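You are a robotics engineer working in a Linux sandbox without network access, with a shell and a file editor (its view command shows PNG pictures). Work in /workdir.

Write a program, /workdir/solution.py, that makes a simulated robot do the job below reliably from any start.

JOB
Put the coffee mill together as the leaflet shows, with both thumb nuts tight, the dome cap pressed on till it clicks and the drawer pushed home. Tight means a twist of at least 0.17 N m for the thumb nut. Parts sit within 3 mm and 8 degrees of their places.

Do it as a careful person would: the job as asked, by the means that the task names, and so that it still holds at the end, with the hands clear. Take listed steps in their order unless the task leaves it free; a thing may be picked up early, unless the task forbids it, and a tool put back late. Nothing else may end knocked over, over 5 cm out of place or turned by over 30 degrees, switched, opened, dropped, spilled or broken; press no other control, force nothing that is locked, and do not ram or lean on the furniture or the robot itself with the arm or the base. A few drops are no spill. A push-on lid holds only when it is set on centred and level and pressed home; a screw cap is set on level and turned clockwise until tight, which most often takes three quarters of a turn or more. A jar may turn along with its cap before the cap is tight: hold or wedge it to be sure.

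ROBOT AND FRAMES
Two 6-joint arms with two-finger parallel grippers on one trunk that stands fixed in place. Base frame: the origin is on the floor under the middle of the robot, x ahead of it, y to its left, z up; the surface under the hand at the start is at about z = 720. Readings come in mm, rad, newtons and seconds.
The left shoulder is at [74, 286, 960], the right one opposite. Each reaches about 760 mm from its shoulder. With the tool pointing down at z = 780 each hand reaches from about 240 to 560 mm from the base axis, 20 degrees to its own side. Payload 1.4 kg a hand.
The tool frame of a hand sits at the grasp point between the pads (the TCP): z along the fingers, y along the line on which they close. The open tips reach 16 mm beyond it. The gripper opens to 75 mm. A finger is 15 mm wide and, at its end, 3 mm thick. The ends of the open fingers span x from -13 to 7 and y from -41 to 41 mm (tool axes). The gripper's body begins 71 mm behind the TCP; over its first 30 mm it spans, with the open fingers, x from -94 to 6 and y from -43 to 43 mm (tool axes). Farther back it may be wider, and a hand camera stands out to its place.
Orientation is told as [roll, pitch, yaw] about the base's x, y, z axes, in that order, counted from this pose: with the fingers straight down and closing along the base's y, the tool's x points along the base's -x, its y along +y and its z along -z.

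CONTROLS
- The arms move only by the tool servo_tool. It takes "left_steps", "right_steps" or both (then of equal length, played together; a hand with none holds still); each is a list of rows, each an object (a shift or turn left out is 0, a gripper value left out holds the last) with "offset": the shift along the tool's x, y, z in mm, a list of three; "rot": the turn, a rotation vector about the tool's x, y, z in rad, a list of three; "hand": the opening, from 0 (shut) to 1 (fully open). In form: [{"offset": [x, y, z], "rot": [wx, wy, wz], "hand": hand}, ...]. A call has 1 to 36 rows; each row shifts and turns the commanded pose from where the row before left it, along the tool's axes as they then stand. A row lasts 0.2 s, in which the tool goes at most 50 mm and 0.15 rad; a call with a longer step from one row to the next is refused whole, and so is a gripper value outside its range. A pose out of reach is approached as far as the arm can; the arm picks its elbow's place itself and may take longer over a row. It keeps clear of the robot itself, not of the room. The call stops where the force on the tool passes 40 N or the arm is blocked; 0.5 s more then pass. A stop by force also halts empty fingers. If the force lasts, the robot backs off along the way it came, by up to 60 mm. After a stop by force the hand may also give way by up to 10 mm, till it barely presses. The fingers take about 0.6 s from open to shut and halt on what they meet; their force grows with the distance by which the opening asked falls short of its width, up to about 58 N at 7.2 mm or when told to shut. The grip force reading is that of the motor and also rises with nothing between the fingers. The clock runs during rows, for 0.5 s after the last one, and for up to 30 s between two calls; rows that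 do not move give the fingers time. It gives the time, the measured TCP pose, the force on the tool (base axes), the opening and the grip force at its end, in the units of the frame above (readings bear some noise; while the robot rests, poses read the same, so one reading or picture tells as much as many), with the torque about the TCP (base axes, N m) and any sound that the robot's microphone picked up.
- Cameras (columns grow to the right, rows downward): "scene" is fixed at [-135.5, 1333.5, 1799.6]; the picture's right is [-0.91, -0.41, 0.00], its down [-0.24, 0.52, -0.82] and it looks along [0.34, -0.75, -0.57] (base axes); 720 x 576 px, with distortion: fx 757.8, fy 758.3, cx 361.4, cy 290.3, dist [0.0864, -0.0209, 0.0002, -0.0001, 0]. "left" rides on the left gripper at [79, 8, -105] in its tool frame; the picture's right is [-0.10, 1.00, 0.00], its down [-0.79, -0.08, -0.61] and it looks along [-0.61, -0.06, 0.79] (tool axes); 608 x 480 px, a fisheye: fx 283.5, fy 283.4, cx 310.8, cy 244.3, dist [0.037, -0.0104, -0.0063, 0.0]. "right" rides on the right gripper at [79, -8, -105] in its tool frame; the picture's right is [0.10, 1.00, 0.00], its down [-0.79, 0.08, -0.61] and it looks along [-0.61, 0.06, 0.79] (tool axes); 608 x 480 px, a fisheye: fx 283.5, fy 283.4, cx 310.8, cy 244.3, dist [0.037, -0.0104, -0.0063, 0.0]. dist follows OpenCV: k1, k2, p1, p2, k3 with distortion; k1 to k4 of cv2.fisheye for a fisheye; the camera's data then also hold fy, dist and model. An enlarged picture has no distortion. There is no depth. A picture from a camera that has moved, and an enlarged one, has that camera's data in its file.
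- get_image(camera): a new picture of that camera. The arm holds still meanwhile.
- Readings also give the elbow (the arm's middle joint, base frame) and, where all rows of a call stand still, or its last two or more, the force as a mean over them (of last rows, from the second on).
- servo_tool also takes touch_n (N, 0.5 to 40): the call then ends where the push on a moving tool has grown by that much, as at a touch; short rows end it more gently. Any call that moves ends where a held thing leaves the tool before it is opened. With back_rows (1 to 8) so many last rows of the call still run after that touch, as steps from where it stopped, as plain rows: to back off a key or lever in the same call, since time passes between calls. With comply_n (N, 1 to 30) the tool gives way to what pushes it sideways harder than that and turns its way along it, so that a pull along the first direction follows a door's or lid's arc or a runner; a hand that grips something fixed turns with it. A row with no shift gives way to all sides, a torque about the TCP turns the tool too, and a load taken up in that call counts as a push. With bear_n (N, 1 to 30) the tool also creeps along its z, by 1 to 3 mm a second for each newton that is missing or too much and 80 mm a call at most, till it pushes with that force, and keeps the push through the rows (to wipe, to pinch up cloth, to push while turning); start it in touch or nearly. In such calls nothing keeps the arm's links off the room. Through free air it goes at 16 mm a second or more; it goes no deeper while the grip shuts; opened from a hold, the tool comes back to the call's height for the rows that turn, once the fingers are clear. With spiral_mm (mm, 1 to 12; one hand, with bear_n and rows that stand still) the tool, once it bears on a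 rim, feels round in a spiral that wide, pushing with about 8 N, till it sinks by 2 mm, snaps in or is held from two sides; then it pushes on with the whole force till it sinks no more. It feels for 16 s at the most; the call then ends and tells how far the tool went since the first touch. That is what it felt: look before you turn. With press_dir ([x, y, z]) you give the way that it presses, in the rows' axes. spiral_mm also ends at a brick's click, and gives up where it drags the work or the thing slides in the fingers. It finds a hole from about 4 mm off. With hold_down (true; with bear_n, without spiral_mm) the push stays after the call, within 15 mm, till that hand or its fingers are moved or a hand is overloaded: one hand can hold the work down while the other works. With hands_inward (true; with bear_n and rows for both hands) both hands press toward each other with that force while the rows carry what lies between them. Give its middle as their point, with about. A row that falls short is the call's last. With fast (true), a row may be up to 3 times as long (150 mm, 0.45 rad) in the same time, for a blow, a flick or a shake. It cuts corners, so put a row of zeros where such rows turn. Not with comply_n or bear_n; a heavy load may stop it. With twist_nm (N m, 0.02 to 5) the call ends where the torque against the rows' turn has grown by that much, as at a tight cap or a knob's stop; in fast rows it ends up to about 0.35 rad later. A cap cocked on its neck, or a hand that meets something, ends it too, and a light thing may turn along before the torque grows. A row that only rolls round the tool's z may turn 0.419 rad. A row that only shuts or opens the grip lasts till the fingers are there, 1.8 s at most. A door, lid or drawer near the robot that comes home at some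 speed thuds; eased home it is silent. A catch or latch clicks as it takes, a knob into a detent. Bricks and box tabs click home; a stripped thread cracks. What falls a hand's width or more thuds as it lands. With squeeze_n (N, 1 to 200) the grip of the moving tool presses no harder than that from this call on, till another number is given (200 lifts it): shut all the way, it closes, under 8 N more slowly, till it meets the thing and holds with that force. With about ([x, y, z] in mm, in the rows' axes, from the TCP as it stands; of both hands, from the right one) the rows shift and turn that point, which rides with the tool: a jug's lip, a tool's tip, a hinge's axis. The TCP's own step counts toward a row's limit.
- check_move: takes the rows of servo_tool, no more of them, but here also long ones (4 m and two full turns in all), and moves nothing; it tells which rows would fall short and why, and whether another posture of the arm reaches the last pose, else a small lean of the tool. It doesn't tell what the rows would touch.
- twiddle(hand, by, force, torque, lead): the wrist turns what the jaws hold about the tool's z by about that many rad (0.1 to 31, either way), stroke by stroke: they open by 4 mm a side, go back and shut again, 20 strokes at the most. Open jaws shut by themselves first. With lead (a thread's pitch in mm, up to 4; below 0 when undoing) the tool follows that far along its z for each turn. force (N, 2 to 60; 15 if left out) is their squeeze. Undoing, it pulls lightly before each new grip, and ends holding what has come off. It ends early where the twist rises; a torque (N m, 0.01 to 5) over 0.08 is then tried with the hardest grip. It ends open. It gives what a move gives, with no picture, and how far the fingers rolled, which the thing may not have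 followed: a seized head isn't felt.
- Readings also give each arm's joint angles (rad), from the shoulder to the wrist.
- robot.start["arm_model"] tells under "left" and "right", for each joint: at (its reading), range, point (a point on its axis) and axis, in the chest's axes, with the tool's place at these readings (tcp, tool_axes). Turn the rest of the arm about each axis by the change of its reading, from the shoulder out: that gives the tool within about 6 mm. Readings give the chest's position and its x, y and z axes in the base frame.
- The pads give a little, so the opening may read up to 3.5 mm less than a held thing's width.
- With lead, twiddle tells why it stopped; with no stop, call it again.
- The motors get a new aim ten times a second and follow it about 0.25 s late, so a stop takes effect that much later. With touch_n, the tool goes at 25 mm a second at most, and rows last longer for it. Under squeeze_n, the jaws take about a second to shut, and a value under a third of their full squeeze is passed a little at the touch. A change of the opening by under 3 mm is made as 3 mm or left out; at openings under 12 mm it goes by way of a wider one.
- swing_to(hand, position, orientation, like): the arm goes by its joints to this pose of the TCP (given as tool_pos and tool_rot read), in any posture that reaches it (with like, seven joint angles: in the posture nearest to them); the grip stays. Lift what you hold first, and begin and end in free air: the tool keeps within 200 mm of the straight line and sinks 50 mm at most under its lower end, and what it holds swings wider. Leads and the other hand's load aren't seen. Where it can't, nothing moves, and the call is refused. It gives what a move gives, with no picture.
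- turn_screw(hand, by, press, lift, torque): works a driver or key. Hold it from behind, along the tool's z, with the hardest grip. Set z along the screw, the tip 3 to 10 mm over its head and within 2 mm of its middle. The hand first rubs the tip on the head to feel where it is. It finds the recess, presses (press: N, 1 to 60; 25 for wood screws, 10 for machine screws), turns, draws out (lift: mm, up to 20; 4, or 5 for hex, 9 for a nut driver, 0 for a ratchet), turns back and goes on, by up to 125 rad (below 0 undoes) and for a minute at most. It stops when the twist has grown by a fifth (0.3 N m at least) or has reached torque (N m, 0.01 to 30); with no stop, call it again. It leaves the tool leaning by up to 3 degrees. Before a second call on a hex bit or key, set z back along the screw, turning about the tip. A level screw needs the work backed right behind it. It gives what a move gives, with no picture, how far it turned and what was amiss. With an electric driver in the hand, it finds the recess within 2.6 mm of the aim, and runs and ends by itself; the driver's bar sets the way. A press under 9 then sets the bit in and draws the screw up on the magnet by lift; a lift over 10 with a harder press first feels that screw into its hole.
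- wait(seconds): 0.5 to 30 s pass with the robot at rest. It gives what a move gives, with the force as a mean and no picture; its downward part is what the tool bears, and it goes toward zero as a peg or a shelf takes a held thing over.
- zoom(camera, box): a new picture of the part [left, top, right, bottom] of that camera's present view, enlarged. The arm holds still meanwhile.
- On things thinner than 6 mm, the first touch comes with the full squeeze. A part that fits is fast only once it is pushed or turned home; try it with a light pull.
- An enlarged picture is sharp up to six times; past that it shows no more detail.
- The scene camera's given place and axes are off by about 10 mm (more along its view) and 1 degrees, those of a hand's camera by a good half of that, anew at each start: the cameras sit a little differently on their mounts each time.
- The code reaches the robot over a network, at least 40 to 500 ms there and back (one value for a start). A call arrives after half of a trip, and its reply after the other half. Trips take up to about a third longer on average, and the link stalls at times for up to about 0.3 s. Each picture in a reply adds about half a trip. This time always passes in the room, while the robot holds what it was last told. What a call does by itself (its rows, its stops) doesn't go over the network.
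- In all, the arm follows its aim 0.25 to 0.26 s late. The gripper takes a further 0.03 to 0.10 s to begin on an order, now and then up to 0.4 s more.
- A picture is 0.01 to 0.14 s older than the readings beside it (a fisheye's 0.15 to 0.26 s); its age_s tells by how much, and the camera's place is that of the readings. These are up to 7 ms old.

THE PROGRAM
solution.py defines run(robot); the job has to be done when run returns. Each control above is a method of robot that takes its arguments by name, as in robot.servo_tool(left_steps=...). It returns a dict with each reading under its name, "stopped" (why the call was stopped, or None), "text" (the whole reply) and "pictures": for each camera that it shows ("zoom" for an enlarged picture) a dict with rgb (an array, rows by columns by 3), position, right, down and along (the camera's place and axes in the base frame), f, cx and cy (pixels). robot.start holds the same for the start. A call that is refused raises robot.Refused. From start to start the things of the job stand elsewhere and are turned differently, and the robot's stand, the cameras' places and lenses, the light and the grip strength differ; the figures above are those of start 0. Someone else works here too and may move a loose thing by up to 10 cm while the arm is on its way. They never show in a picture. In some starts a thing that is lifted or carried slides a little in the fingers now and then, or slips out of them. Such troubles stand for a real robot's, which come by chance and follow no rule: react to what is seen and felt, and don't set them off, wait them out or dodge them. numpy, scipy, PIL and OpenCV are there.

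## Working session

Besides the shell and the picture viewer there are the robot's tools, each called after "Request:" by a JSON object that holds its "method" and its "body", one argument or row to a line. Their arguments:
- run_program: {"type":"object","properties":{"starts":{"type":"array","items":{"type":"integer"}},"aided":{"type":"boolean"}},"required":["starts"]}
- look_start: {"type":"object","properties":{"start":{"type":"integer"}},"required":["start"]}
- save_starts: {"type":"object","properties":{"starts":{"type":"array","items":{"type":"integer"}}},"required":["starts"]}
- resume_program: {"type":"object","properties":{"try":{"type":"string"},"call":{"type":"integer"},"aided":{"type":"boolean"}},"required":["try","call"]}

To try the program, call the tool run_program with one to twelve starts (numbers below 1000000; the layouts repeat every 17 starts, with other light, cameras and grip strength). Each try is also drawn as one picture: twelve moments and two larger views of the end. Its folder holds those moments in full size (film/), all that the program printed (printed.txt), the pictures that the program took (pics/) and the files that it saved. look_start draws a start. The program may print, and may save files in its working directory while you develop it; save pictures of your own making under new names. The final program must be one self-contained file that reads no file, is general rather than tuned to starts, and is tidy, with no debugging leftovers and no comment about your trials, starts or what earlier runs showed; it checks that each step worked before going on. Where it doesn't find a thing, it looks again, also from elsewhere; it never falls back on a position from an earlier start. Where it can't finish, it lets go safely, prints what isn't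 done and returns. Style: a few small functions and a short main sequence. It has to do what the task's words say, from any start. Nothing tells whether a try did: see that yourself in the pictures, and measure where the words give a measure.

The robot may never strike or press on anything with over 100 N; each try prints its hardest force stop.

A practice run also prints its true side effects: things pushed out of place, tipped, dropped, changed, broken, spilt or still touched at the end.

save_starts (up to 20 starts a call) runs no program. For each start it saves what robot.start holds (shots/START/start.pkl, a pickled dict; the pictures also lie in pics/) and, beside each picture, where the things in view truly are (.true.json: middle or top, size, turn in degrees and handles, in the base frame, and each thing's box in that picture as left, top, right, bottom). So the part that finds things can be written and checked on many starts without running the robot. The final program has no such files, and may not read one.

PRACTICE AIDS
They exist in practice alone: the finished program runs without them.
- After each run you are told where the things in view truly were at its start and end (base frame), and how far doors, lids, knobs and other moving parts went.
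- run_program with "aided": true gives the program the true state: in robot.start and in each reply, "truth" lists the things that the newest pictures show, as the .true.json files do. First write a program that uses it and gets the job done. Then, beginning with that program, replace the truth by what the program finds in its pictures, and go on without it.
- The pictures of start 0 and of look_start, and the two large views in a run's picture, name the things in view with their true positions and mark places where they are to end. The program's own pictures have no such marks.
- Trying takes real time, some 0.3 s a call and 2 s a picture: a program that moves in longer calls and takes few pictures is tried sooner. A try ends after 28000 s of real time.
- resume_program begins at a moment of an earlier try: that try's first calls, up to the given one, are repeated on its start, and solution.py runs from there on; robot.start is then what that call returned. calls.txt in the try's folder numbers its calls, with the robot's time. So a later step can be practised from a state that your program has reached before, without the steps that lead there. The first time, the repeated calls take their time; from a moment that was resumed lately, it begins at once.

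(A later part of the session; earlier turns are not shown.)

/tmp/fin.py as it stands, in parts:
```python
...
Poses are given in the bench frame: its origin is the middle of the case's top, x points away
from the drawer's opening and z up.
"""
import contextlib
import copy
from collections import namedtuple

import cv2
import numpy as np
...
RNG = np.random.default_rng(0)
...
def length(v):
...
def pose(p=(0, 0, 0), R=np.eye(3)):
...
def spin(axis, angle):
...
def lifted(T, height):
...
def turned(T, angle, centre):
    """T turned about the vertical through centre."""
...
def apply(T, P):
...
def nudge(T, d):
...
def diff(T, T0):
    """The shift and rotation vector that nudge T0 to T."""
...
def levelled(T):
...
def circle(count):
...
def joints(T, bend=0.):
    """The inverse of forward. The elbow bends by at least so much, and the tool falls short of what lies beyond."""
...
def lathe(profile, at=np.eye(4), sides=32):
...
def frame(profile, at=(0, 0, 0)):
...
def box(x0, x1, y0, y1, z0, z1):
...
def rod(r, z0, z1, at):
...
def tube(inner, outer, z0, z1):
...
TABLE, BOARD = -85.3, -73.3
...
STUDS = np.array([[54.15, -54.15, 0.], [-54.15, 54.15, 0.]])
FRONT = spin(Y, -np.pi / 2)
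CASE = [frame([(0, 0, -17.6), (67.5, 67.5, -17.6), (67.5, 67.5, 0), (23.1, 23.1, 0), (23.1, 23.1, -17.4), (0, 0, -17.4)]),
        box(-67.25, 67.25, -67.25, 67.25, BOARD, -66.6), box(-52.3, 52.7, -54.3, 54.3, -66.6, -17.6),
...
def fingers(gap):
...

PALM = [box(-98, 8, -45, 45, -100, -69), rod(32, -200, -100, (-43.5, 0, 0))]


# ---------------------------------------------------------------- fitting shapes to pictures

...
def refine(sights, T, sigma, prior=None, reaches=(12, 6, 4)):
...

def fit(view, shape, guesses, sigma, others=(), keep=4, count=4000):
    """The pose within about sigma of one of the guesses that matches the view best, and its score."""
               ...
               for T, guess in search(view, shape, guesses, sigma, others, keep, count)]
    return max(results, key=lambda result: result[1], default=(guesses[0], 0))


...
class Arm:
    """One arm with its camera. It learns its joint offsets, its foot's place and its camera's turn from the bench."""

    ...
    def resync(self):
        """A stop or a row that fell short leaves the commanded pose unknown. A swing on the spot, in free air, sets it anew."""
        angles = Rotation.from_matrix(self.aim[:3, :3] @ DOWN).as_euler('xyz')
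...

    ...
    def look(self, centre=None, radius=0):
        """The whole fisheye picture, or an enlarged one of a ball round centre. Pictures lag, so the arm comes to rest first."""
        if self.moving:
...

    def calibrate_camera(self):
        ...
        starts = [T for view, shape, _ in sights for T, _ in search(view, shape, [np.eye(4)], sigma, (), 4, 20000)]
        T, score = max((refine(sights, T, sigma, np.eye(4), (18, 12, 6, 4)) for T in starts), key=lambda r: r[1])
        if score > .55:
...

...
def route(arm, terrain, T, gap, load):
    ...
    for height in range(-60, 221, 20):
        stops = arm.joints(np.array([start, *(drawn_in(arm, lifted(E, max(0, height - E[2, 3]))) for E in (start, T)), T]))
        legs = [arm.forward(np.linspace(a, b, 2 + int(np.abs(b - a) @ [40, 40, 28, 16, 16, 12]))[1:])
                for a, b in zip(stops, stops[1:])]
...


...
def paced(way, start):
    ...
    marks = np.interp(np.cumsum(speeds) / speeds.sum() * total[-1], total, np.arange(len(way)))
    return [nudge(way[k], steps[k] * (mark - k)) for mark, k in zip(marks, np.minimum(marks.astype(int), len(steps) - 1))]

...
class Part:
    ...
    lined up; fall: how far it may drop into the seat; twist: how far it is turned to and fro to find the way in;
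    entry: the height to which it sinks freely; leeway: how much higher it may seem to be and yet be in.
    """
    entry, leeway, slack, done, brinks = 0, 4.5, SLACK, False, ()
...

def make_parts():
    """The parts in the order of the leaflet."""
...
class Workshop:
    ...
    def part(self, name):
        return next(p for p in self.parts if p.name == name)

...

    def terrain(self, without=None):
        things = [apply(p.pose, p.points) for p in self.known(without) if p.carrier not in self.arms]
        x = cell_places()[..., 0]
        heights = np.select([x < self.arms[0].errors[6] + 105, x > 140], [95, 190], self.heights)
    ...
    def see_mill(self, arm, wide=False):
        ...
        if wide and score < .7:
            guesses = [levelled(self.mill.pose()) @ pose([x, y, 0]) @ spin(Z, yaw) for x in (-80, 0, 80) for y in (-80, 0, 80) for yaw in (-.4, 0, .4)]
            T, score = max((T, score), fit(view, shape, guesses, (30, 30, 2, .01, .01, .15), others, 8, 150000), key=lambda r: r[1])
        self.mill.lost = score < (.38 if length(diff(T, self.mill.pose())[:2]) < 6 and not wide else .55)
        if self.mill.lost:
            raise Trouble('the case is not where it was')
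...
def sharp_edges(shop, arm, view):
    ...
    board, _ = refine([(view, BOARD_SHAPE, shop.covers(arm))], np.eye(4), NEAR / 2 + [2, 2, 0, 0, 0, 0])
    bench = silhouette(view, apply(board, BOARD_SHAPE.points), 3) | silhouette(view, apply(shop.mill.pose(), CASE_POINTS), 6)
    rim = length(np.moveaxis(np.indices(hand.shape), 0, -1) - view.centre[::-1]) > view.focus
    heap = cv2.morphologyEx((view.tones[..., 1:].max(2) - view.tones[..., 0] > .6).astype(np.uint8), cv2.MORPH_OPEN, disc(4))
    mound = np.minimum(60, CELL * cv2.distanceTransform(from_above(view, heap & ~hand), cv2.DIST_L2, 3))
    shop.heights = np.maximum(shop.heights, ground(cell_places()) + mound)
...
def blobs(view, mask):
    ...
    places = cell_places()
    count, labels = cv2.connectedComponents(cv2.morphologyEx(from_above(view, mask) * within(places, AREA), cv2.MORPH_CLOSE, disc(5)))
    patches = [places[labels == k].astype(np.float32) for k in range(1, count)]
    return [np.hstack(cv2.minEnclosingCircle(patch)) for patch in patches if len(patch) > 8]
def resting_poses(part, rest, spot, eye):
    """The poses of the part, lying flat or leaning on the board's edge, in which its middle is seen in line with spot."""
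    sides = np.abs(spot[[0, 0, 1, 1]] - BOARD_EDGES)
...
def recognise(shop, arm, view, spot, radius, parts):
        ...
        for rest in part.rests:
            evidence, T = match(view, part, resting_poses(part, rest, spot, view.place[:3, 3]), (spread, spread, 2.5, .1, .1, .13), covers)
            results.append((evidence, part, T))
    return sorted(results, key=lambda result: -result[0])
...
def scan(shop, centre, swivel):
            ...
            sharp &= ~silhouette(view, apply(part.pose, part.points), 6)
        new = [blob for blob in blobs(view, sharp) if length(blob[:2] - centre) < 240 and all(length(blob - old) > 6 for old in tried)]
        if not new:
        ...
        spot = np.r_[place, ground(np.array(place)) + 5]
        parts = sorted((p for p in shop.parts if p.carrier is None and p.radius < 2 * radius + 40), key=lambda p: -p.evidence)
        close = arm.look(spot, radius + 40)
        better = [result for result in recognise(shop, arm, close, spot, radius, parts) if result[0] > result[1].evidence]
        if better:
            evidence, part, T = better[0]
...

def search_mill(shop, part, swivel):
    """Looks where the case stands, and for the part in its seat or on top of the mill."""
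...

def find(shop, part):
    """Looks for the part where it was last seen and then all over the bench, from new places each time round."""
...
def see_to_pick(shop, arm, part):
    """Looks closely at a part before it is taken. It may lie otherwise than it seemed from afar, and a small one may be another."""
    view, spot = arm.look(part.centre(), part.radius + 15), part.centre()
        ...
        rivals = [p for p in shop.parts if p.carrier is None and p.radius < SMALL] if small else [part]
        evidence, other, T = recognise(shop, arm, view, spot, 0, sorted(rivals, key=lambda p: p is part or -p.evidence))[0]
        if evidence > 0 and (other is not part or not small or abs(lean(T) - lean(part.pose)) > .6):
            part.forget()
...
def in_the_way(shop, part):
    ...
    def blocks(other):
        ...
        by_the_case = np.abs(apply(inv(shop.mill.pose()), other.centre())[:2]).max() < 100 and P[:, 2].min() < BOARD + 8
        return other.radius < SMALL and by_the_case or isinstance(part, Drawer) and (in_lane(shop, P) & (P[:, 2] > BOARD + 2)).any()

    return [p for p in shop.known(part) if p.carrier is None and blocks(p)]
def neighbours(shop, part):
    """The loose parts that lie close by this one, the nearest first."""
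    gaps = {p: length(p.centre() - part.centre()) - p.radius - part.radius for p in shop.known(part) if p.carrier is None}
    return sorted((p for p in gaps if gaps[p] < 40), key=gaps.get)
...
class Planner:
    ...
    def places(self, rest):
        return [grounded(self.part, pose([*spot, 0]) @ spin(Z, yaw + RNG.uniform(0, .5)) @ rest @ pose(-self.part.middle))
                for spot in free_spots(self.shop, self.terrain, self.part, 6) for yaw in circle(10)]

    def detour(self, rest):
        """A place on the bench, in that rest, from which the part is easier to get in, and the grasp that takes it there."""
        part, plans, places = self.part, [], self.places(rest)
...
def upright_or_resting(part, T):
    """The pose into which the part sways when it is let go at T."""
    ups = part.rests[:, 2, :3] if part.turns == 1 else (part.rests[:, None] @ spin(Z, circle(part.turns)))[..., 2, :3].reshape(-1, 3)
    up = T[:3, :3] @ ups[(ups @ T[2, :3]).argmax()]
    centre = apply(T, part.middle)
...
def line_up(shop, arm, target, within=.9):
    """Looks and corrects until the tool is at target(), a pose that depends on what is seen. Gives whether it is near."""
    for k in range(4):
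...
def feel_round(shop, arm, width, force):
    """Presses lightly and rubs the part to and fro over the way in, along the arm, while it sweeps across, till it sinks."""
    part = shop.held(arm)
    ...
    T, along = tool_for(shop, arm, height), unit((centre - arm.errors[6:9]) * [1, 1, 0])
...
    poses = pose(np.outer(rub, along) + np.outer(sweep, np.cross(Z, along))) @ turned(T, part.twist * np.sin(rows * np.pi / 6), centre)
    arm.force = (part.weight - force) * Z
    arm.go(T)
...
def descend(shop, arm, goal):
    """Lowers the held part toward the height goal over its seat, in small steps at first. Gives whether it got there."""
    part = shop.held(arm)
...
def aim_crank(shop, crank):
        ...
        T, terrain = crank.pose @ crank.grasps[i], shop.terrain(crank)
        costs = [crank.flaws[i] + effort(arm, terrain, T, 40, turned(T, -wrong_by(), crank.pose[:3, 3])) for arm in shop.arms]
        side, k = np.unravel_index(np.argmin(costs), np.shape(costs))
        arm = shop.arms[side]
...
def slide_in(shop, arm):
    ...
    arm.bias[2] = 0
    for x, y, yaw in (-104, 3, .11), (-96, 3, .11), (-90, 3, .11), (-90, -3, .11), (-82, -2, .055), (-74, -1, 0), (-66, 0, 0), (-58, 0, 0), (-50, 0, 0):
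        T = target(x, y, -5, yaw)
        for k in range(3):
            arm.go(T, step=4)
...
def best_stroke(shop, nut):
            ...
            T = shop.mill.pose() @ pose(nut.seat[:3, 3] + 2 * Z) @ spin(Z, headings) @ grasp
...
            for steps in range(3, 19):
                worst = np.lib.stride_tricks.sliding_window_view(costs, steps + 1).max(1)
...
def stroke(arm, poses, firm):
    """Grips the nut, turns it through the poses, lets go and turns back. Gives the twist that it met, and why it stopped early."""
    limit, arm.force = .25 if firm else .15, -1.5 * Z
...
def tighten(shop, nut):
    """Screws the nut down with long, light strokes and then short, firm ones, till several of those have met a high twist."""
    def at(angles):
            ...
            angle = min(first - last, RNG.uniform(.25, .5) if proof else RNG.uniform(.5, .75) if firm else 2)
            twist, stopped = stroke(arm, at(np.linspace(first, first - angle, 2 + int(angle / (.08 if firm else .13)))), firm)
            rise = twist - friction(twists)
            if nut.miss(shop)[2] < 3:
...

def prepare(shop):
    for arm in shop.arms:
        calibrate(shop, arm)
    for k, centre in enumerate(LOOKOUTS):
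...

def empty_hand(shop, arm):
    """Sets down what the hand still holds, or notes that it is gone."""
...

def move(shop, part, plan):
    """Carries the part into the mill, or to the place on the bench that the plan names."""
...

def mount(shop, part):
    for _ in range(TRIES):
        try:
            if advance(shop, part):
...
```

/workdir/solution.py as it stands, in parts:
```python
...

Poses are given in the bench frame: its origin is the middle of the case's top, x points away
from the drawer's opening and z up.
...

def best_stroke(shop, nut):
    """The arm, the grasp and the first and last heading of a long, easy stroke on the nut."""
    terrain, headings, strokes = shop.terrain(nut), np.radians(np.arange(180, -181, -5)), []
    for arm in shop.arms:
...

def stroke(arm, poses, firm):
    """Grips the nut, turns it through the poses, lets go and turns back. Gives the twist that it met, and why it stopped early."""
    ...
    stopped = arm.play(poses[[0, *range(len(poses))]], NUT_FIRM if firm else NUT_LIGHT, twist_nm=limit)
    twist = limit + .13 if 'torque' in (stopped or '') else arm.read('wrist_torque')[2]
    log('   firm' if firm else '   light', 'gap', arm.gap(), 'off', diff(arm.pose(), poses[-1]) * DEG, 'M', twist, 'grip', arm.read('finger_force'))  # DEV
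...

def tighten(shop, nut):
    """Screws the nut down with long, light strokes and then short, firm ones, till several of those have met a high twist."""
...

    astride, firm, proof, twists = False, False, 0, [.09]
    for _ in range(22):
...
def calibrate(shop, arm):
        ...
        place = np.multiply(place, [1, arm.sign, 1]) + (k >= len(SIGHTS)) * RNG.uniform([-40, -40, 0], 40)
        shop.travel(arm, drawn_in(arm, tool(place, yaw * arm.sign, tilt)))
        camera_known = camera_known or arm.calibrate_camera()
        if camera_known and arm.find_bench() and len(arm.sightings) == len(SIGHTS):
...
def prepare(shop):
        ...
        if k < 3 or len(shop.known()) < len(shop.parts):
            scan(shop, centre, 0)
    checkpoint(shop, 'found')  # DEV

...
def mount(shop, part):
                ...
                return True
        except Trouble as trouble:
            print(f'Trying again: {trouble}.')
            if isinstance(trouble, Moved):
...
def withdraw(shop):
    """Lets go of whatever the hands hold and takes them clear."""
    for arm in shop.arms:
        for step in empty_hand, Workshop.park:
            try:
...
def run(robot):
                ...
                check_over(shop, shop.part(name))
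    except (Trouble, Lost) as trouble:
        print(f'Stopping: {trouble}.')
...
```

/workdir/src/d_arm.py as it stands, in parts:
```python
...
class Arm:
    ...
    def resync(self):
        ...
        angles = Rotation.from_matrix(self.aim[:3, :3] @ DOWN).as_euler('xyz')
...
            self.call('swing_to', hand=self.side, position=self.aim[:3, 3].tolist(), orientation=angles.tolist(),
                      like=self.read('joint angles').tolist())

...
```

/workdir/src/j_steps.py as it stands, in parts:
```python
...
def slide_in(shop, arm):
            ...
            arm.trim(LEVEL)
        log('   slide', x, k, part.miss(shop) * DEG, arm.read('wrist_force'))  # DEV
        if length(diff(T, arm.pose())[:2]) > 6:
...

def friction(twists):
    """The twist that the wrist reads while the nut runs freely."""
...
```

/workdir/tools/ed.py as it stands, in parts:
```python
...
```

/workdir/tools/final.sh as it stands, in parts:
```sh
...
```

```bash
cd /workdir; cp /tmp/fin.py /tmp/fin_before.py; cat > /tmp/e.py <<'EOF'
exec(open('/workdir/tools/ed.py').read())
def wrap(f, a, b, indent):
    sub(f, a + ' ' + b, a + '\n' + ' ' * indent + b)
sub('b_shapes','''

PALM = [box(-98, 8, -45, 45, -100, -69), rod(32, -200, -100, (-43.5, 0, 0))]
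''','')
wrap('b_shapes','CASE = [frame([(0, 0, -17.6), (67.5, 67.5, -17.6), (67.5, 67.5, 0),','(23.1, 23.1, 0)',15)
sub('d_arm','It learns its joint offsets, its foot\'s place and its camera\'s turn from the bench.','It learns its joint offsets, its foot\'s place and its camera\'s turn from the bench.')
sub('d_arm','''"""A stop or a row that fell short leaves the commanded pose unknown. A swing on the spot, in free air, sets it anew."""''','''"""Sets the commanded pose anew, which is unknown after a stop, by a swing on the spot in free air."""''')
sub('d_arm','''"""The whole fisheye picture, or an enlarged one of a ball round centre. Pictures lag, so the arm comes to rest first."""''','''"""The whole fisheye picture, or an enlarged one of a ball round centre, once the arm has come to rest."""''')
sub('e_plan','''        stops = arm.joints(np.array([start, *(drawn_in(arm, lifted(E, max(0, height - E[2, 3]))) for E in (start, T)), T]))
''','''        tops = [drawn_in(arm, lifted(end, max(0, height - end[2, 3]))) for end in (start, T)]
        stops = arm.joints(np.array([start, *tops, T]))
''')
sub('e_plan','''    return [nudge(way[k], steps[k] * (mark - k)) for mark, k in zip(marks, np.minimum(marks.astype(int), len(steps) - 1))]''','''    befores = np.minimum(marks.astype(int), len(steps) - 1)
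    return [nudge(way[k], steps[k] * (mark - k)) for mark, k in zip(marks, befores)]''')
between_('f_parts','def make_parts():',None,'''def drawer_solids():
    tray = [(0, 0, .4), (46.1, 42.2, .4), (46.1, 42.2, 37.2), (42.5, 38.6, 37.2), (42.5, 38.6, 4.3), (0, 0, 4.3)]
    knob = [(3.9, 0), (3.9, 7), (8.8, 9), (8.8, 16.3), (7.2, 19.3), (0, 19.3)]
    return [frame(tray, (46.1, 0, 0)), box(-7, 0, -48, 48, 0, 43.4), lathe(knob, pose([-7, 0, 23.8]) @ FRONT, 20)]


def burr_solids():
    return [frame([(11, 11, 0), (22, 22, 0), (22, 22, 17.6), (21.9, 21.9, 17.6), (11, 11, 17.6)]),
            lathe([(21.5, 17.6), (21.1, 17.6), (21.1, 28.1), (16.5, 28.1), (16.5, 17.6)])]


def spindle_solids():
    return [lathe([(0, 0), (14.6, 0), (14.6, 6.8), (6.8, 24.1), (4.9, 24.1), (4.9, 62.1), (0, 62.1)]),
            box(-3.3, 3.3, -3.3, 3.3, 62.1, 81.8),
            lathe([(2.9, 81.8), (2.9, 87.5), (2.4, 89), (1.5, 90), (0, 90)], sides=20)]


def hopper_solids():
    return [box(-65, 65, -65, 65, 0, 2.25), box(-6.4, 6.4, -36, 36, 34, 38.4), tube(6.2, 10.8, 34, 52.5),
            lathe([(27, 2.25), (31, 11), (36.8, 22.7), (40.1, 39.7), (36.4, 39.7), (33.8, 22.7), (25, 2.25)]),
            *[lathe([(4.1, 2.3), (4, 2.3), (4, 0)], pose(stud), 20) for stud in STUDS]]


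def nut_solids():
    return [lathe([(3.05, 0), (7, 0), (7, 4), (12.45, 4), (12.6, 5.5),
                   (12.6, 12.5), (12.45, 14), (3.05, 14), (3.05, 0)])]


def collar_solids():
    lobes = 16 - .74 * np.cos(12 * circle(72))
    return [lathe([(4.7, 0), (lobes, 0), (lobes, 9.1), (4.7, 9.1), (4.7, 0)], sides=72)]


def crank_solids():
    knob = [(5.1, 3.7), (5.6, 10), (8.8, 14), (11.4, 17.6), (12, 22),
            (11.8, 26), (10.4, 29.1), (7.6, 31), (4, 31.8), (0, 32)]
    return [frame([(3.9, 3.9, 0), (8.9, 8.9, 0), (8.9, 8.9, 10.9), (3.9, 3.9, 10.9), (3.9, 3.9, 0)]),
            box(8.9, 79.7, -5.8, 5.8, .1, 3.8), lathe(knob, pose(73 * X), 24)]


def cap_solids():
    return [lathe([(3, 8), (3, 0), (8, 0), *((8 * np.cos(a), 11.5 + 6 * np.sin(a)) for a in circle(24)[:7])])]


def make_parts():
    """The parts in the order of the leaflet."""
    along, across, square = circle(2), circle(2) + np.pi / 2, circle(4)
    return [
        Drawer('drawer', drawer_solids(),
               [*(hold((22, y, 29), 14, 3.6, along) for y in (-40.4, 40.4)), hold((-3.5, 0, 37), 12, 7, across)],
               seat=pose([-52.4, 0, -66.8]), turns=1, rolls=[0, 90, -90, 180], halts=[30], weight=1),
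        Part('bush', [tube(3.6, 8, 0, 10)], [hold((0, 0, 5), 10, 16), hold_ends(10)],
             seat=pose(-17.4 * Z), turns=24, rolls=[0, 90], halts=[24], weight=0, fall=7),
        Part('burr', burr_solids(), [hold((0, 0, 23), 10, 42, floor=19), hold((0, 0, 12), 11, 44, square, flaw=1)],
             seat=pose(-17.4 * Z), turns=4, rolls=[0, 90, 180], halts=[24], weight=2, fall=2, twist=.03),
        Part('spindle', spindle_solids(), [hold((0, 0, 48), 16, 9.8), hold((0, 0, 72), 16, 7, square, flaw=.5)],
             seat=pose(-7.4 * Z), turns=4, rolls=[0, 98], halts=[23], weight=.8),
        Hopper('hopper', hopper_solids(), [hold((0, 0, 46), 13, 22, floor=40)],
               seat=pose(1.2 * Z), turns=2, rolls=[0], halts=[90, 54, 22], weight=3.5, twist=.015),
        *[Nut('nut', nut_solids(), [hold((0, 0, 9), 10, 25), hold_ends(14)],
              seat=pose(stud + 4 * Z), turns=24, rolls=[0, 90, 180], halts=[18]) for stud in STUDS],
        OnSpindle('collar', collar_solids(), [hold((0, 0, 4.5), 9, 33), hold_ends(9)],
                  seat=pose(55 * Z), turns=12, rolls=[0, 90], halts=[34]),
        Crank('crank', crank_solids(),
              [hold((0, 0, 6), 10, 18, along), hold((0, 0, 8), 6, 18, across, flaw=1, floor=4.5),
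               hold((73, 0, 22), 9, 24, flaw=10)],
              seat=pose(64 * Z) @ spin(Z, -np.pi / 2), turns=1, rolls=[0, 80, -80], halts=[25], weight=.7, twist=.12),
        Cap('cap', cap_solids(), [hold((0, 0, 6.5), 9, 16), hold_ends(17)],
            seat=pose(75 * Z), turns=24, rolls=[0, 90, 180], halts=[14], weight=0)]
''')
sub('f_parts','''    entry: the height to which it sinks freely; leeway: how much higher it may seem to be and yet be in.
''','''    entry: the height to which it sinks freely; leeway: how much higher it may seem to be and yet be in;
    slack: how much wider than the part the fingers open; weight: in N.
''')
sub('g_work','''            guesses = [levelled(self.mill.pose()) @ pose([x, y, 0]) @ spin(Z, yaw) for x in (-80, 0, 80) for y in (-80, 0, 80) for yaw in (-.4, 0, .4)]
            T, score = max((T, score), fit(view, shape, guesses, (30, 30, 2, .01, .01, .15), others, 8, 150000), key=lambda r: r[1])
''','''            guesses = [levelled(self.mill.pose()) @ pose([x, y, 0]) @ spin(Z, yaw)
                       for x in (-80, 0, 80) for y in (-80, 0, 80) for yaw in (-.4, 0, .4)]
            T, score = best_fit([(T, score), fit(view, shape, guesses, (30, 30, 2, .01, .01, .15), others, 8, 150000)])
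''')
sub('c_vision','''def fit(view''','''def best_fit(results):
    return max(results, key=lambda result: result[1])


def fit(view''')
sub('c_vision','return max(results, key=lambda result: result[1], default=(guesses[0], 0))','return best_fit(results or [(guesses[0], 0)])')
sub('d_arm','T, score = max((refine(sights, T, sigma, np.eye(4), (18, 12, 6, 4)) for T in starts), key=lambda r: r[1])','T, score = best_fit([refine(sights, T, sigma, np.eye(4), (18, 12, 6, 4)) for T in starts] or [(None, 0)])')
sub('g_work','''    def terrain(self, without=None):
''','''    def terrain(self, without=None):
        """The bench with its things, walled off toward the robot's trunk and toward the leaflet behind the mill."""
''')
sub('h_find','''    bench = silhouette(view, apply(board, BOARD_SHAPE.points), 3) | silhouette(view, apply(shop.mill.pose(), CASE_POINTS), 6)
''','''    bench = silhouette(view, apply(board, BOARD_SHAPE.points), 3)
    bench |= silhouette(view, apply(shop.mill.pose(), CASE_POINTS), 6)
''')
sub('h_find','''    heap = cv2.morphologyEx((view.tones[..., 1:].max(2) - view.tones[..., 0] > .6).astype(np.uint8), cv2.MORPH_OPEN, disc(4))
''','''    cool = view.tones[..., 1:].max(2) - view.tones[..., 0] > .6
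    heap = cv2.morphologyEx(cool.astype(np.uint8), cv2.MORPH_OPEN, disc(4))
''')
sub('h_find','''    count, labels = cv2.connectedComponents(cv2.morphologyEx(from_above(view, mask) * within(places, AREA), cv2.MORPH_CLOSE, disc(5)))
''','''    marked = from_above(view, mask) * within(places, AREA)
    count, labels = cv2.connectedComponents(cv2.morphologyEx(marked, cv2.MORPH_CLOSE, disc(5)))
''')
sub('h_find','''"""The poses of the part, lying flat or leaning on the board's edge, in which its middle is seen in line with spot."""''','''"""The poses of the part, flat or leaning on the board's edge, in which its middle is seen in line with spot."""''')
sub('h_find','''            evidence, T = match(view, part, resting_poses(part, rest, spot, view.place[:3, 3]), (spread, spread, 2.5, .1, .1, .13), covers)
''','''            guesses = resting_poses(part, rest, spot, view.place[:3, 3])
            evidence, T = match(view, part, guesses, (spread, spread, 2.5, .1, .1, .13), covers)
''')
wrap('h_find','new = [blob for blob in blobs(view, sharp)','if length(blob',15)
sub('h_find','''        parts = sorted((p for p in shop.parts if p.carrier is None and p.radius < 2 * radius + 40), key=lambda p: -p.evidence)
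''','''        parts = [p for p in shop.parts if p.carrier is None and p.radius < 2 * radius + 40]
''')
sub('h_find','''        better = [result for result in recognise(shop, arm, close, spot, radius, parts) if result[0] > result[1].evidence]
''','''        results = recognise(shop, arm, close, spot, radius, sorted(parts, key=lambda p: -p.evidence))
        better = [(evidence, part, T) for evidence, part, T in results if evidence > part.evidence]
''')
between_('h_find','def search_mill(','def find(','''def poses_on_mill(shop, part):
    """Poses in which the part may lie on top of the mill."""
    top = shop.terrain().heights
    spots = apply(shop.mill.pose(), np.array([(x, y, 0) for x in range(-50, 51, 25) for y in range(-50, 51, 25)]))
    lying = [pose(spot) @ spin(Z, RNG.uniform(0, 7)) @ rest @ pose(-part.middle)
             for spot in spots for rest in [*part.rests, *part.rests[1:]]]
    return [lifted(T, np.percentile(top[cells(apply(T, part.points))] - apply(T, part.points)[:, 2], 80))
            for T in lying]


def search_mill(shop, part, swivel):
    """Looks where the case stands, and for the part in its seat or on top of the mill."""
    arm = overlook(shop, shop.mill.pose()[:2, 3], swivel, 150, .3)
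    arm.grip(OPEN)
    shop.see_mill(arm, wide=True)
    if part.local is None:
        view, covers = arm.look(shop.mill.pose()[:3, 3], 110), shop.covers(arm)
        evidence, T = max(match(view, part, part.seated(shop), ABOUT, covers),
                          match(view, part, poses_on_mill(shop, part), (12, 12, 5, .2, .2, .4), covers),
                          key=lambda result: result[0])
        twins = [p for p in shop.known() if p.name == part.name]
        if evidence > 0 and all(length(twin.centre() - apply(T, part.middle)) > 12 for twin in twins):
            part.evidence, part.pose = evidence, T


''')
sub('h_find','''"""Looks closely at a part before it is taken. It may lie otherwise than it seemed from afar, and a small one may be another."""''','''"""Looks closely at a part before it is taken: it may lie otherwise than it seemed, or be another small one."""''')
sub('h_find','''        evidence, other, T = recognise(shop, arm, view, spot, 0, sorted(rivals, key=lambda p: p is part or -p.evidence))[0]
''','''        rivals.sort(key=lambda p: p is part or -p.evidence)
        evidence, other, T = recognise(shop, arm, view, spot, 0, rivals)[0]
''')
sub('i_hand','''        return other.radius < SMALL and by_the_case or isinstance(part, Drawer) and (in_lane(shop, P) & (P[:, 2] > BOARD + 2)).any()
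''','''        in_the_lane = (in_lane(shop, P) & (P[:, 2] > BOARD + 2)).any()
        return other.radius < SMALL and by_the_case or isinstance(part, Drawer) and in_the_lane
''')
wrap('i_hand','gaps = {p: length(p.centre() - part.centre()) - p.radius - part.radius','for p in',12)
sub('i_hand','''        return [grounded(self.part, pose([*spot, 0]) @ spin(Z, yaw + RNG.uniform(0, .5)) @ rest @ pose(-self.part.middle))
''','''        lying = rest @ pose(-self.part.middle)
        return [grounded(self.part, pose([*spot, 0]) @ spin(Z, yaw + RNG.uniform(0, .5)) @ lying)
''')
sub('i_hand','''"""A place on the bench, in that rest, from which the part is easier to get in, and the grasp that takes it there."""''','''"""A place on the bench, in that rest, from which the part is easier to get in, and the grasp for it."""''')
sub('i_hand','''    ups = part.rests[:, 2, :3] if part.turns == 1 else (part.rests[:, None] @ spin(Z, circle(part.turns)))[..., 2, :3].reshape(-1, 3)
''','''    ups = (part.rests[:, None] @ spin(Z, circle(part.turns)))[..., 2, :3].reshape(-1, 3)
''')
sub('j_steps','''"""Looks and corrects until the tool is at target(), a pose that depends on what is seen. Gives whether it is near."""''','''"""Looks and corrects till the tool is at target(), which depends on what is seen. Gives whether it is near."""''')
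sub('j_steps','''"""Presses lightly and rubs the part to and fro over the way in, along the arm, while it sweeps across, till it sinks."""''','''"""Presses lightly and rubs the part to and fro along the arm, while it sweeps across, till it sinks."""''')
sub('j_steps','''    rub, sweep = np.sin(rows * np.pi / 3) * (10 - 3 * force), np.interp(rows, [0, 18, 54, 72], [0, width, -width, 0])
    poses = pose(np.outer(rub, along) + np.outer(sweep, np.cross(Z, along))) @ turned(T, part.twist * np.sin(rows * np.pi / 6), centre)
''','''    rub = np.outer(np.sin(rows * np.pi / 3) * (10 - 3 * force), along)
    sweep = np.outer(np.interp(rows, [0, 18, 54, 72], [0, width, -width, 0]), np.cross(Z, along))
    poses = pose(rub + sweep) @ turned(T, part.twist * np.sin(rows * np.pi / 6), centre)
''')
sub('j_steps','''"""Lowers the held part toward the height goal over its seat, in small steps at first. Gives whether it got there."""''','''"""Lowers the held part step by step toward the height goal over its seat. Gives whether it got there."""''')
sub('j_steps','''        costs = [crank.flaws[i] + effort(arm, terrain, T, 40, turned(T, -wrong_by(), crank.pose[:3, 3])) for arm in shop.arms]
''','''        ends = turned(T, -wrong_by(), crank.pose[:3, 3])
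        costs = [crank.flaws[i] + effort(arm, terrain, T, 40, ends) for arm in shop.arms]
''')
sub('j_steps','''    for x, y, yaw in (-104, 3, .11), (-96, 3, .11), (-90, 3, .11), (-90, -3, .11), (-82, -2, .055), (-74, -1, 0), (-66, 0, 0), (-58, 0, 0), (-50, 0, 0):
        T = target(x, y, -5, yaw)
        for k in range(3):''','''    for x, y, yaw in DRAWER_WAY:
        T = target(x, y, -5, yaw)
        for _ in range(3):''')
sub('j_steps',"log('   slide', x, k,","log('   slide', x,")
sub('j_steps','''the drawer

def slide_in''','''the drawer

DRAWER_WAY = [(-104, 3, .11), (-96, 3, .11), (-90, 3, .11), (-90, -3, .11), (-82, -2, .055),
              (-74, -1, 0), (-66, 0, 0), (-58, 0, 0), (-50, 0, 0)]  # x, y and yaw off its seat


def slide_in''')
sub('j_steps','''            costs = effort(arm, terrain, T, NUT_OPEN, T) + np.where((arm.room(T) > [.15, .15, .42, .15, .15, .15]).all(1), 0, 30)
''','''            roomy = (arm.room(T) > [.15, .15, .42, .15, .15, .15]).all(1)
            costs = effort(arm, terrain, T, NUT_OPEN, T) + np.where(roomy, 0, 30)
''')
sub('j_steps','''"""Grips the nut, turns it through the poses, lets go and turns back. Gives the twist that it met, and why it stopped early."""''','''"""Grips the nut, turns it through the poses, lets go and turns back. Gives the twist met and any early stop."""''')
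sub('j_steps','''"""Screws the nut down with long, light strokes and then short, firm ones, till several of those have met a high twist."""''','''"""Screws the nut down with long, light strokes, then short, firm ones, till several have met a high twist."""''')
sub('j_steps','''            twist, stopped = stroke(arm, at(np.linspace(first, first - angle, 2 + int(angle / (.08 if firm else .13)))), firm)
''','''            rows = 2 + int(angle / (.08 if firm else .13))
            twist, stopped = stroke(arm, at(np.linspace(first, first - angle, rows)), firm)
''')
between_('k_job','def empty_hand(','def move(','''def see_slid(shop, arm, part):
    """Looks how far the part has slid and swung in the fingers. If that does not show, it is taken to hang low."""
    guesses = [lifted(arm.pose() @ spin(Y, swing) @ part.local, -drop)
               for drop in np.arange(0, part.radius, 10) for swing in (0, -.3, .3, -.6, .6)]
    view = arm.look(part.centre(), 2 * part.radius)
    T, score = fit(view, part.shape, guesses, ABOUT, shop.covers(arm, part), 6, 800 * len(guesses))
    log('   slid', score, diff(T, part.pose) * DEG)  # DEV
    part.pose = T if score > SEEN else lifted(part.pose, -part.radius / 2)


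def empty_hand(shop, arm):
    """Sets down what the hand still holds, or notes that it is gone."""
    part = shop.held(arm)
    if arm.force.any() or arm.applied[:3].any():
        arm.relax()
    if part is not None and arm.gap() < 1.5:
        part.forget()
    elif part is not None:
        arm.force = part.weight * Z
        if length(part.miss(shop)[:3]) < 115:
            arm.settle(pose(shop.mill.pose()[:3, :3] @ part.way_out()) @ arm.pose(), 6)
        see_slid(shop, arm, part)
        plan = Planner(shop, part).lay_down(arm)
        set_down(shop, arm, plan.place if np.isfinite(plan.cost) else grounded(part, part.pose))
    elif arm.gap() > 1.5 and arm.read('finger_force') > 5:
        arm.grip(arm.gap() + SLACK)


''')
sub('k_job','''def prepare(shop):
''','''def prepare(shop):
    """Gets to know both arms and finds the parts."""
''')
sub('k_job','''def mount(shop, part):
''','''def mount(shop, part):
    """Works at the part, taking up whatever goes wrong, till it is seen to be in place. Gives whether it is."""
''')
EOF
python /tmp/e.py; tools/final.sh /tmp/fin.py;  grep -n '.\{121,\}' /tmp/fin.py | cut -c1-200; python tools/lint.py /tmp/fin.py | grep -v 'unused local'
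cat > /tmp/t.py <<'EOF'
import numpy as np
A={};B={}
exec(open('/tmp/fin_before.py').read(),A);exec(open('/tmp/fin.py').read(),B)
for p,q in zip(A['make_parts'](),B['make_parts']()):
    for k,v in p.__dict__.items():
        w=q.__dict__[k]
        if k=='shape': assert np.allclose(v.points,w.points)
        else: assert np.array_equal(v,w),(p.name,k)
    assert type(p).__name__==type(q).__name__
    T=A['pose']([1,2,3],A['turn']([.2,.1,.5]))
    assert np.allclose(A['upright_or_resting'](p,T),B['upright_or_resting'](q,T))
print('same')
EOF
OMP_NUM_THREADS=1 python /tmp/t.py
```

```text
longest functions [(43, 'tighten'), (34, 'push_home'), (31, 'search'), (29, 'slide_in'), (27, 'aim_crank'), (25, 'make_parts'), (22, 'scan'), (22, 'refine'), (21, '__init__'), (18, 'play')]
same
```

```bash
cd /workdir; cat > /tmp/e.py <<'EOF'
exec(open('/workdir/tools/ed.py').read())
between_('j_steps','def tighten(shop, nut):','    astride, firm, proof','''def see_nut(shop, arm, nut):
    """Looks how far down its stud the nut has come."""
    shop.see_mill(arm)
    if not (shop.see(arm, nut) and nut.is_in(shop)):
        raise Moved(nut)
    if nut.miss(shop)[2] < 5.5:
        nut.caught = nut.local


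def tighten(shop, nut):
    """Screws the nut down with long, light strokes, then short, firm ones, till several have met a high twist."""
    def at(angles):
        return pose(nut.pose[:3, 3], shop.mill.pose()[:3, :3]) @ spin(Z, angles) @ grasp

''')
sub('j_steps','  look()\n','  see_nut(shop, arm, nut)\n',9)
sub('k_job','''        shop.travel(arm, drawn_in(arm, tool(place, yaw * arm.sign, tilt)))
''','''        with contextlib.suppress(Trouble):
            shop.travel(arm, drawn_in(arm, tool(place, yaw * arm.sign, tilt)))
''')
sub('k_job','''            scan(shop, centre, 0)
''','''            with contextlib.suppress(Trouble):
                scan(shop, centre, 0)
''')
sub('k_job','for step in empty_hand, Workshop.park:','for step in empty_hand, empty_hand, Workshop.park:')
sub('k_job','''    """Lets go of whatever the hands hold and takes them clear."""''','''    """Lets go of whatever the hands hold, at the second try if need be, and takes them clear."""''')
sub('k_job','''            except Trouble as trouble:
                print(f'While''','''            except Exception as trouble:
                print(f'While''')
sub('k_job','except (Trouble, Lost) as trouble:','except Exception as trouble:')
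sub('a_geo','''Poses are given in the bench frame''','''Each arm first learns its own errors from pictures of the case. The parts are found by fitting their
shapes to the edges in the hand cameras' pictures. They are then put in one by one, in the order of
the leaflet, and each is seen to be in place before the next is taken.

Poses are given in the bench frame''')
EOF
python /tmp/e.py; tools/final.sh; grep -n '.\{121,\}' solution.py | cut -c1-200; python tools/lint.py solution.py | grep -v 'unused local'; grep -n -E "DEV|log\(|checkpoint|note\(|probe|open\(|pickle|truth" solution.py; grep -n '#' solution.py | grep -v '# -----' | cut -c1-150; sed -n '/^def see_nut/,$p' solution.py | head -c 9000
cat > /tmp/t.py <<'EOF'
exec(open('/workdir/tools/lib.py').read())
shop=restore(None,'/workdir/runs/039_start120/cp_4hopper.pkl')
print(len(poses_on_mill(shop,shop.parts[5])), in_the_way(shop,shop.parts[0]), neighbours(shop,shop.parts[5]), plan_for(shop,shop.parts[5]).cost, plan_for(shop,shop.parts[6],True).cost, best_stroke(shop,shop.parts[5])[2:])
a=shop.arms[0]; legs=route(a,shop.terrain(),tool([-100,-100,50]),30,np.zeros((0,3))); print(len(paced(legs[1],a.pose())))
EOF
OMP_NUM_THREADS=1 python /tmp/t.py
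```

```text
longest functions [(36, 'tighten'), (34, 'push_home'), (31, 'search'), (29, 'slide_in'), (27, 'aim_crank'), (25, 'make_parts'), (22, 'scan'), (22, 'refine'), (21, '__init__'), (18, 'play')]
247:        log = np.log(self.rgb.astype(np.float32) + 60)
141:# A solid is a stack of rings of points, as an array (ring, point, xyz).
392:BEND = .4  # with a straighter elbow, the friction in the joints reads as a large force
1667:              (-74, -1, 0), (-66, 0, 0), (-58, 0, 0), (-50, 0, 0)]  # x, y and yaw off its seat
1740:HIGH_TWISTS, PROOF = (.14, .2, .28), 5  # N m beyond friction: a stroke earns a point of proof for each that it passes
def see_nut(shop, arm, nut):
    """Looks how far down its stud the nut has come."""
    shop.see_mill(arm)
    if not (shop.see(arm, nut) and nut.is_in(shop)):
        raise Moved(nut)
    if nut.miss(shop)[2] < 5.5:
        nut.caught = nut.local


def tighten(shop, nut):
    """Screws the nut down with long, light strokes, then short, firm ones, till several have met a high twist."""
    def at(angles):
        return pose(nut.pose[:3, 3], shop.mill.pose()[:3, :3]) @ spin(Z, angles) @ grasp

    astride, firm, proof, twists = False, False, 0, [.09]
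    for _ in range(22):
        if not astride:
            arm, grasp, first, last = best_stroke(shop, nut)
            shop.travel(arm, lifted(at(first), 18), NUT_OPEN)
            see_nut(shop, arm, nut)
        arm.settle(at(first), 1.5, 3)
        see_nut(shop, arm, nut)
        for _ in range(6):
            astride = arm.settle(at(first), 2.2, 3, height=2.5)
            if not astride:
                break
            firm = firm or proof > 0 or nut.miss(shop)[2] < 2.4
            angle = min(first - last, RNG.uniform(.25, .5) if proof else RNG.uniform(.5, .75) if firm else 2)
            rows = 2 + int(angle / (.08 if firm else .13))
            twist, stopped = stroke(arm, at(np.linspace(first, first - angle, rows)), firm)
            rise = twist - friction(twists)
            if nut.miss(shop)[2] < 3:
                proof += max(np.searchsorted(HIGH_TWISTS, rise), bool(stopped and proof))
            twists.append(twist)
            astride = not stopped
            if stopped or proof >= PROOF:
                break
            nut.pose = lifted(nut.pose, -np.clip(nut.miss(shop)[2], 0, PITCH * angle / 2 / np.pi))
        if proof >= PROOF:
            break
    arm.settle(lifted(arm.pose(), 25), 5)
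    see_nut(shop, arm, nut)
    if proof < PROOF or nut.miss(shop)[2] > 3:
        raise Trouble('the nut is not down')
    print(f'The nut is down and has borne a twist of {max(twists) - friction(twists):.2f} N m.')


# ---------------------------------------------------------------- the job

SIGHTS = [((-200, 200, 190), -.3, .2), ((-150, 130, 120), -1., 0.), ((-170, 20, 100), .3, .1),
          ((-60, 200, 130), -1.2, .3), ((-30, 20, 70), -.5, .7)]
TRIES = 14


def calibrate(shop, arm):
    """Learns how the camera sits on the hand and, from several views of the bench, how the arm errs."""
    camera_known = False
    for k, (place, yaw, tilt) in enumerate(3 * SIGHTS):
        place = np.multiply(place, [1, arm.sign, 1]) + (k >= len(SIGHTS)) * RNG.uniform([-40, -40, 0], 40)
        with contextlib.suppress(Trouble):
            shop.travel(arm, drawn_in(arm, tool(place, yaw * arm.sign, tilt)))
        camera_known = camera_known or arm.calibrate_camera()
        if camera_known and arm.find_bench() and len(arm.sightings) == len(SIGHTS):
            return
    raise Lost('the case is nowhere to be seen')


def prepare(shop):
    """Gets to know both arms and finds the parts."""
    for arm in shop.arms:
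        calibrate(shop, arm)
    for k, centre in enumerate(LOOKOUTS):
        if k < 3 or len(shop.known()) < len(shop.parts):
            with contextlib.suppress(Trouble):
                scan(shop, centre, 0)


def see_slid(shop, arm, part):
    """Looks how far the part has slid and swung in the fingers. If that does not show, it is taken to hang low."""
    guesses = [lifted(arm.pose() @ spin(Y, swing) @ part.local, -drop)
               for drop in np.arange(0, part.radius, 10) for swing in (0, -.3, .3, -.6, .6)]
    view = arm.look(part.centre(), 2 * part.radius)
    T, score = fit(view, part.shape, guesses, ABOUT, shop.covers(arm, part), 6, 800 * len(guesses))
    part.pose = T if score > SEEN else lifted(part.pose, -part.radius / 2)


def empty_hand(shop, arm):
    """Sets down what the hand still holds, or notes that it is gone."""
    part = shop.held(arm)
    if arm.force.any() or arm.applied[:3].any():
        arm.relax()
    if part is not None and arm.gap() < 1.5:
        part.forget()
    elif part is not None:
        arm.force = part.weight * Z
        if length(part.miss(shop)[:3]) < 115:
            arm.settle(pose(shop.mill.pose()[:3, :3] @ part.way_out()) @ arm.pose(), 6)
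        see_slid(shop, arm, part)
        plan = Planner(shop, part).lay_down(arm)
        set_down(shop, arm, plan.place if np.isfinite(plan.cost) else grounded(part, part.pose))
    elif arm.gap() > 1.5 and arm.read('finger_force') > 5:
        arm.grip(arm.gap() + SLACK)


def move(shop, part, plan):
    """Carries the part into the mill, or to the place on the bench that the plan names."""
    try:
        pick(shop, part, plan)
        if plan.place is not None:
            return set_down(shop, plan.arm, plan.place)
        part.seat = plan.seat
        part.put_in(shop, plan.arm)
    except Trouble:
        part.shun(plan.grasp)
        raise
    release(shop, plan.arm, 45 if isinstance(part, Drawer) else 28)
    shop.see_mill(plan.arm)
    if not shop.see(plan.arm, part):
        raise Moved(part)


def advance(shop, part):
    """Takes the next step that the part needs. Gives whether it is done."""
    for arm in shop.arms:
        empty_hand(shop, arm)
    if shop.mill.lost:
        search_mill(shop, part, RNG.uniform(-.6, .6))
    if part.local is None:
        find(shop, part)
    if part.is_in(shop):
        part.hand_to(shop.mill)
        part.finish(shop)
        return True
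    for other in [*in_the_way(shop, part), part, *neighbours(shop, part)]:
        plan = plan_for(shop, other, aside=other is not part)
        if np.isfinite(plan.cost):
            move(shop, other, plan)
            return False
    raise Moved(part)


def mount(shop, part):
    """Works at the part, taking up whatever goes wrong, till it is seen to be in place. Gives whether it is."""
    for _ in range(TRIES):
        try:
            if advance(shop, part):
                part.done = True
                return True
        except Trouble as trouble:
            print(f'Trying again: {trouble}.')
            if isinstance(trouble, Moved):
                trouble.part.forget()
    return False


def check_over(shop, part):
    """Looks once more at a part that may have shifted since it went in, and sets it right."""
    part.done = False
    for k in range(4):
        try:
            arm = overlook(shop, part.centre()[:2] - [40, 0], k * RNG.uniform(-.2, .2), part.centre()[2] + 110, .5)
            shop.see_mill(arm, wide=k > 0)
            if not shop.see(arm, part):
                raise Moved(part)
            part.finish(shop)
            part.done = True
            return
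        except Trouble as trouble:
            print(f'Checking again: {trouble}.')


def withdraw(shop):
    """Lets go of whatever the hands hold, at the second try if need be, and takes them clear."""
    for arm in shop.arms:
        for step in empty_hand, empty_hand, Workshop.park:
            try:
                step(shop, arm)
            except Exception as trouble:
                print(f'While withdrawing: {trouble}.')


def run(robot):
    shop = Workshop(robot)
    try:
        prepare(shop)
        if all(part.done or mount(shop, part) for part in shop.parts):
            for name in 'crank', 'drawer':
                check_over(shop, shop.part(name))
    except Exception as trouble:
        print(f'Stopping: {trouble}.')
    withdraw(shop)
    missing = [part.name for part in shop.parts if not part.done]
    print(f'Not done: {", ".join(missing)}.' if missing else 'The coffee mill is put together.')
125 [] [<__main__.Nut object at 0x7f37a651ae90>] 1.8336336908773438 2.780998707598405 (np.float64(1.4835298641951802), np.float64(0.6981317007977318))
14
```

```bash
cd /workdir; cat > /tmp/e.py <<'EOF'
exec(open('/workdir/tools/ed.py').read())
between_('j_steps','HIGH_TWISTS, PROOF','\n\ndef best_stroke','HIGH_TWISTS, PROOF = (.17, .22, .28), 4  # in N m: a stroke earns a point of proof for each twist that it passes\n')
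sub('j_steps','def stroke(arm, poses, firm):','def stroke(arm, poses, firm, friction):')
sub('j_steps',"twist = limit + .13 if","twist = friction + limit if")
between_('j_steps','def friction(twists):','def see_nut','')
sub('j_steps','astride, firm, proof, twists = False, False, 0, [.09]\n    for _ in range(22):','astride, firm, proof, borne, twists = False, False, 0, 0, [.09]\n    for _ in range(30):')
sub('j_steps','''            rows = 2 + int(angle / (.08 if firm else .13))
            twist, stopped = stroke(arm, at(np.linspace(first, first - angle, rows)), firm)
            rise = twist - friction(twists)
            if nut.miss(shop)[2] < 3:
                proof += max(np.searchsorted(HIGH_TWISTS, rise), bool(stopped and proof))
''','''            rows, friction = 2 + int(angle / (.08 if firm else .13)), min(.13, np.median(twists))
            twist, stopped = stroke(arm, at(np.linspace(first, first - angle, rows)), firm, friction)
            if nut.miss(shop)[2] < 3:
                proof += max(np.searchsorted(HIGH_TWISTS, twist - friction), bool(stopped and proof))
                borne = max(borne, twist - friction)
''')
sub('j_steps','{max(twists) - friction(twists):.2f}','{borne:.2f}')
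sub('c_vision','''        log = np.log(self.rgb.astype(np.float32) + 60)
        self.tones = cv2.GaussianBlur(2 * log - log.mean(2, keepdims=True), (0, 0), .9)''','''        levels = np.log(self.rgb.astype(np.float32) + 60)
        self.tones = cv2.GaussianBlur(2 * levels - levels.mean(2, keepdims=True), (0, 0), .9)''')
EOF
python /tmp/e.py; tools/final.sh; grep -n '.\{121,\}' solution.py | cut -c1-200; python tools/lint.py solution.py | grep -v 'unused local'; sed -n '/^NUT_OPEN/,/^# ---/p' solution.py | head -c 5000; mkdir -p old/v10; cp src/*.py old/v10/; cp solution.py old/v10/solution_final.py
```

```text
longest functions [(36, 'tighten'), (34, 'push_home'), (31, 'search'), (29, 'slide_in'), (27, 'aim_crank'), (25, 'make_parts'), (22, 'scan'), (22, 'refine'), (21, '__init__'), (18, 'play')]
NUT_OPEN, NUT_LIGHT, NUT_FIRM, PITCH = 38, 20.5, 16, 1.15
HIGH_TWISTS, PROOF = (.17, .22, .28), 4  # in N m: a stroke earns a point of proof for each twist that it passes


def best_stroke(shop, nut):
    """The arm, the grasp and the first and last heading of a long, easy stroke on the nut."""
    terrain, headings, strokes = shop.terrain(nut), np.radians(np.arange(180, -181, -5)), []
    for arm in shop.arms:
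        for tilt in np.radians(np.arange(0, 61, 6)):
            grasp = tool((0, 0, 9), 0., tilt) @ pose(-np.array(pad_spots(tilt, 10)[2]))
            T = shop.mill.pose() @ pose(nut.seat[:3, 3] + 2 * Z) @ spin(Z, headings) @ grasp
            roomy = (arm.room(T) > [.15, .15, .42, .15, .15, .15]).all(1)
            costs = effort(arm, terrain, T, NUT_OPEN, T) + np.where(roomy, 0, 30)
            for steps in range(3, 19):
                worst = np.lib.stride_tricks.sliding_window_view(costs, steps + 1).max(1)
                k = worst.argmin()
                strokes.append((worst[k] + 130 / steps, arm, grasp, headings[k], headings[k + steps]))
    return min(strokes, key=lambda stroke: stroke[0])[1:]


def stroke(arm, poses, firm, friction):
    """Grips the nut, turns it through the poses, lets go and turns back. Gives the twist met and any early stop."""
    limit, arm.force = .25 if firm else .15, -1.5 * Z
    stopped = arm.play(poses[[0, *range(len(poses))]], NUT_FIRM if firm else NUT_LIGHT, twist_nm=limit)
    twist = friction + limit if 'torque' in (stopped or '') else arm.read('wrist_torque')[2]
    if stopped:
        arm.relax()
        arm.grip(NUT_OPEN)
    else:
        arm.force = 0 * Z
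        arm.play(poses[[-1, *range(len(poses) - 1, -1, -1 - firm), 0]], NUT_OPEN)
        arm.trim(.5 * EVERY)
    return twist, stopped


def see_nut(shop, arm, nut):
    """Looks how far down its stud the nut has come."""
    shop.see_mill(arm)
    if not (shop.see(arm, nut) and nut.is_in(shop)):
        raise Moved(nut)
    if nut.miss(shop)[2] < 5.5:
        nut.caught = nut.local


def tighten(shop, nut):
    """Screws the nut down with long, light strokes, then short, firm ones, till several have met a high twist."""
    def at(angles):
        return pose(nut.pose[:3, 3], shop.mill.pose()[:3, :3]) @ spin(Z, angles) @ grasp

    astride, firm, proof, borne, twists = False, False, 0, 0, [.09]
    for _ in range(30):
        if not astride:
            arm, grasp, first, last = best_stroke(shop, nut)
            shop.travel(arm, lifted(at(first), 18), NUT_OPEN)
            see_nut(shop, arm, nut)
        arm.settle(at(first), 1.5, 3)
        see_nut(shop, arm, nut)
        for _ in range(6):
            astride = arm.settle(at(first), 2.2, 3, height=2.5)
            if not astride:
                break
            firm = firm or proof > 0 or nut.miss(shop)[2] < 2.4
            angle = min(first - last, RNG.uniform(.25, .5) if proof else RNG.uniform(.5, .75) if firm else 2)
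            rows, friction = 2 + int(angle / (.08 if firm else .13)), min(.13, np.median(twists))
            twist, stopped = stroke(arm, at(np.linspace(first, first - angle, rows)), firm, friction)
            if nut.miss(shop)[2] < 3:
                proof += max(np.searchsorted(HIGH_TWISTS, twist - friction), bool(stopped and proof))
                borne = max(borne, twist - friction)
            twists.append(twist)
            astride = not stopped
            if stopped or proof >= PROOF:
                break
            nut.pose = lifted(nut.pose, -np.clip(nut.miss(shop)[2], 0, PITCH * angle / 2 / np.pi))
        if proof >= PROOF:
            break
    arm.settle(lifted(arm.pose(), 25), 5)
    see_nut(shop, arm, nut)
    if proof < PROOF or nut.miss(shop)[2] > 3:
        raise Trouble('the nut is not down')
    print(f'The nut is down and has borne a twist of {borne:.2f} N m.')


# ---------------------------------------------------------------- the job
```

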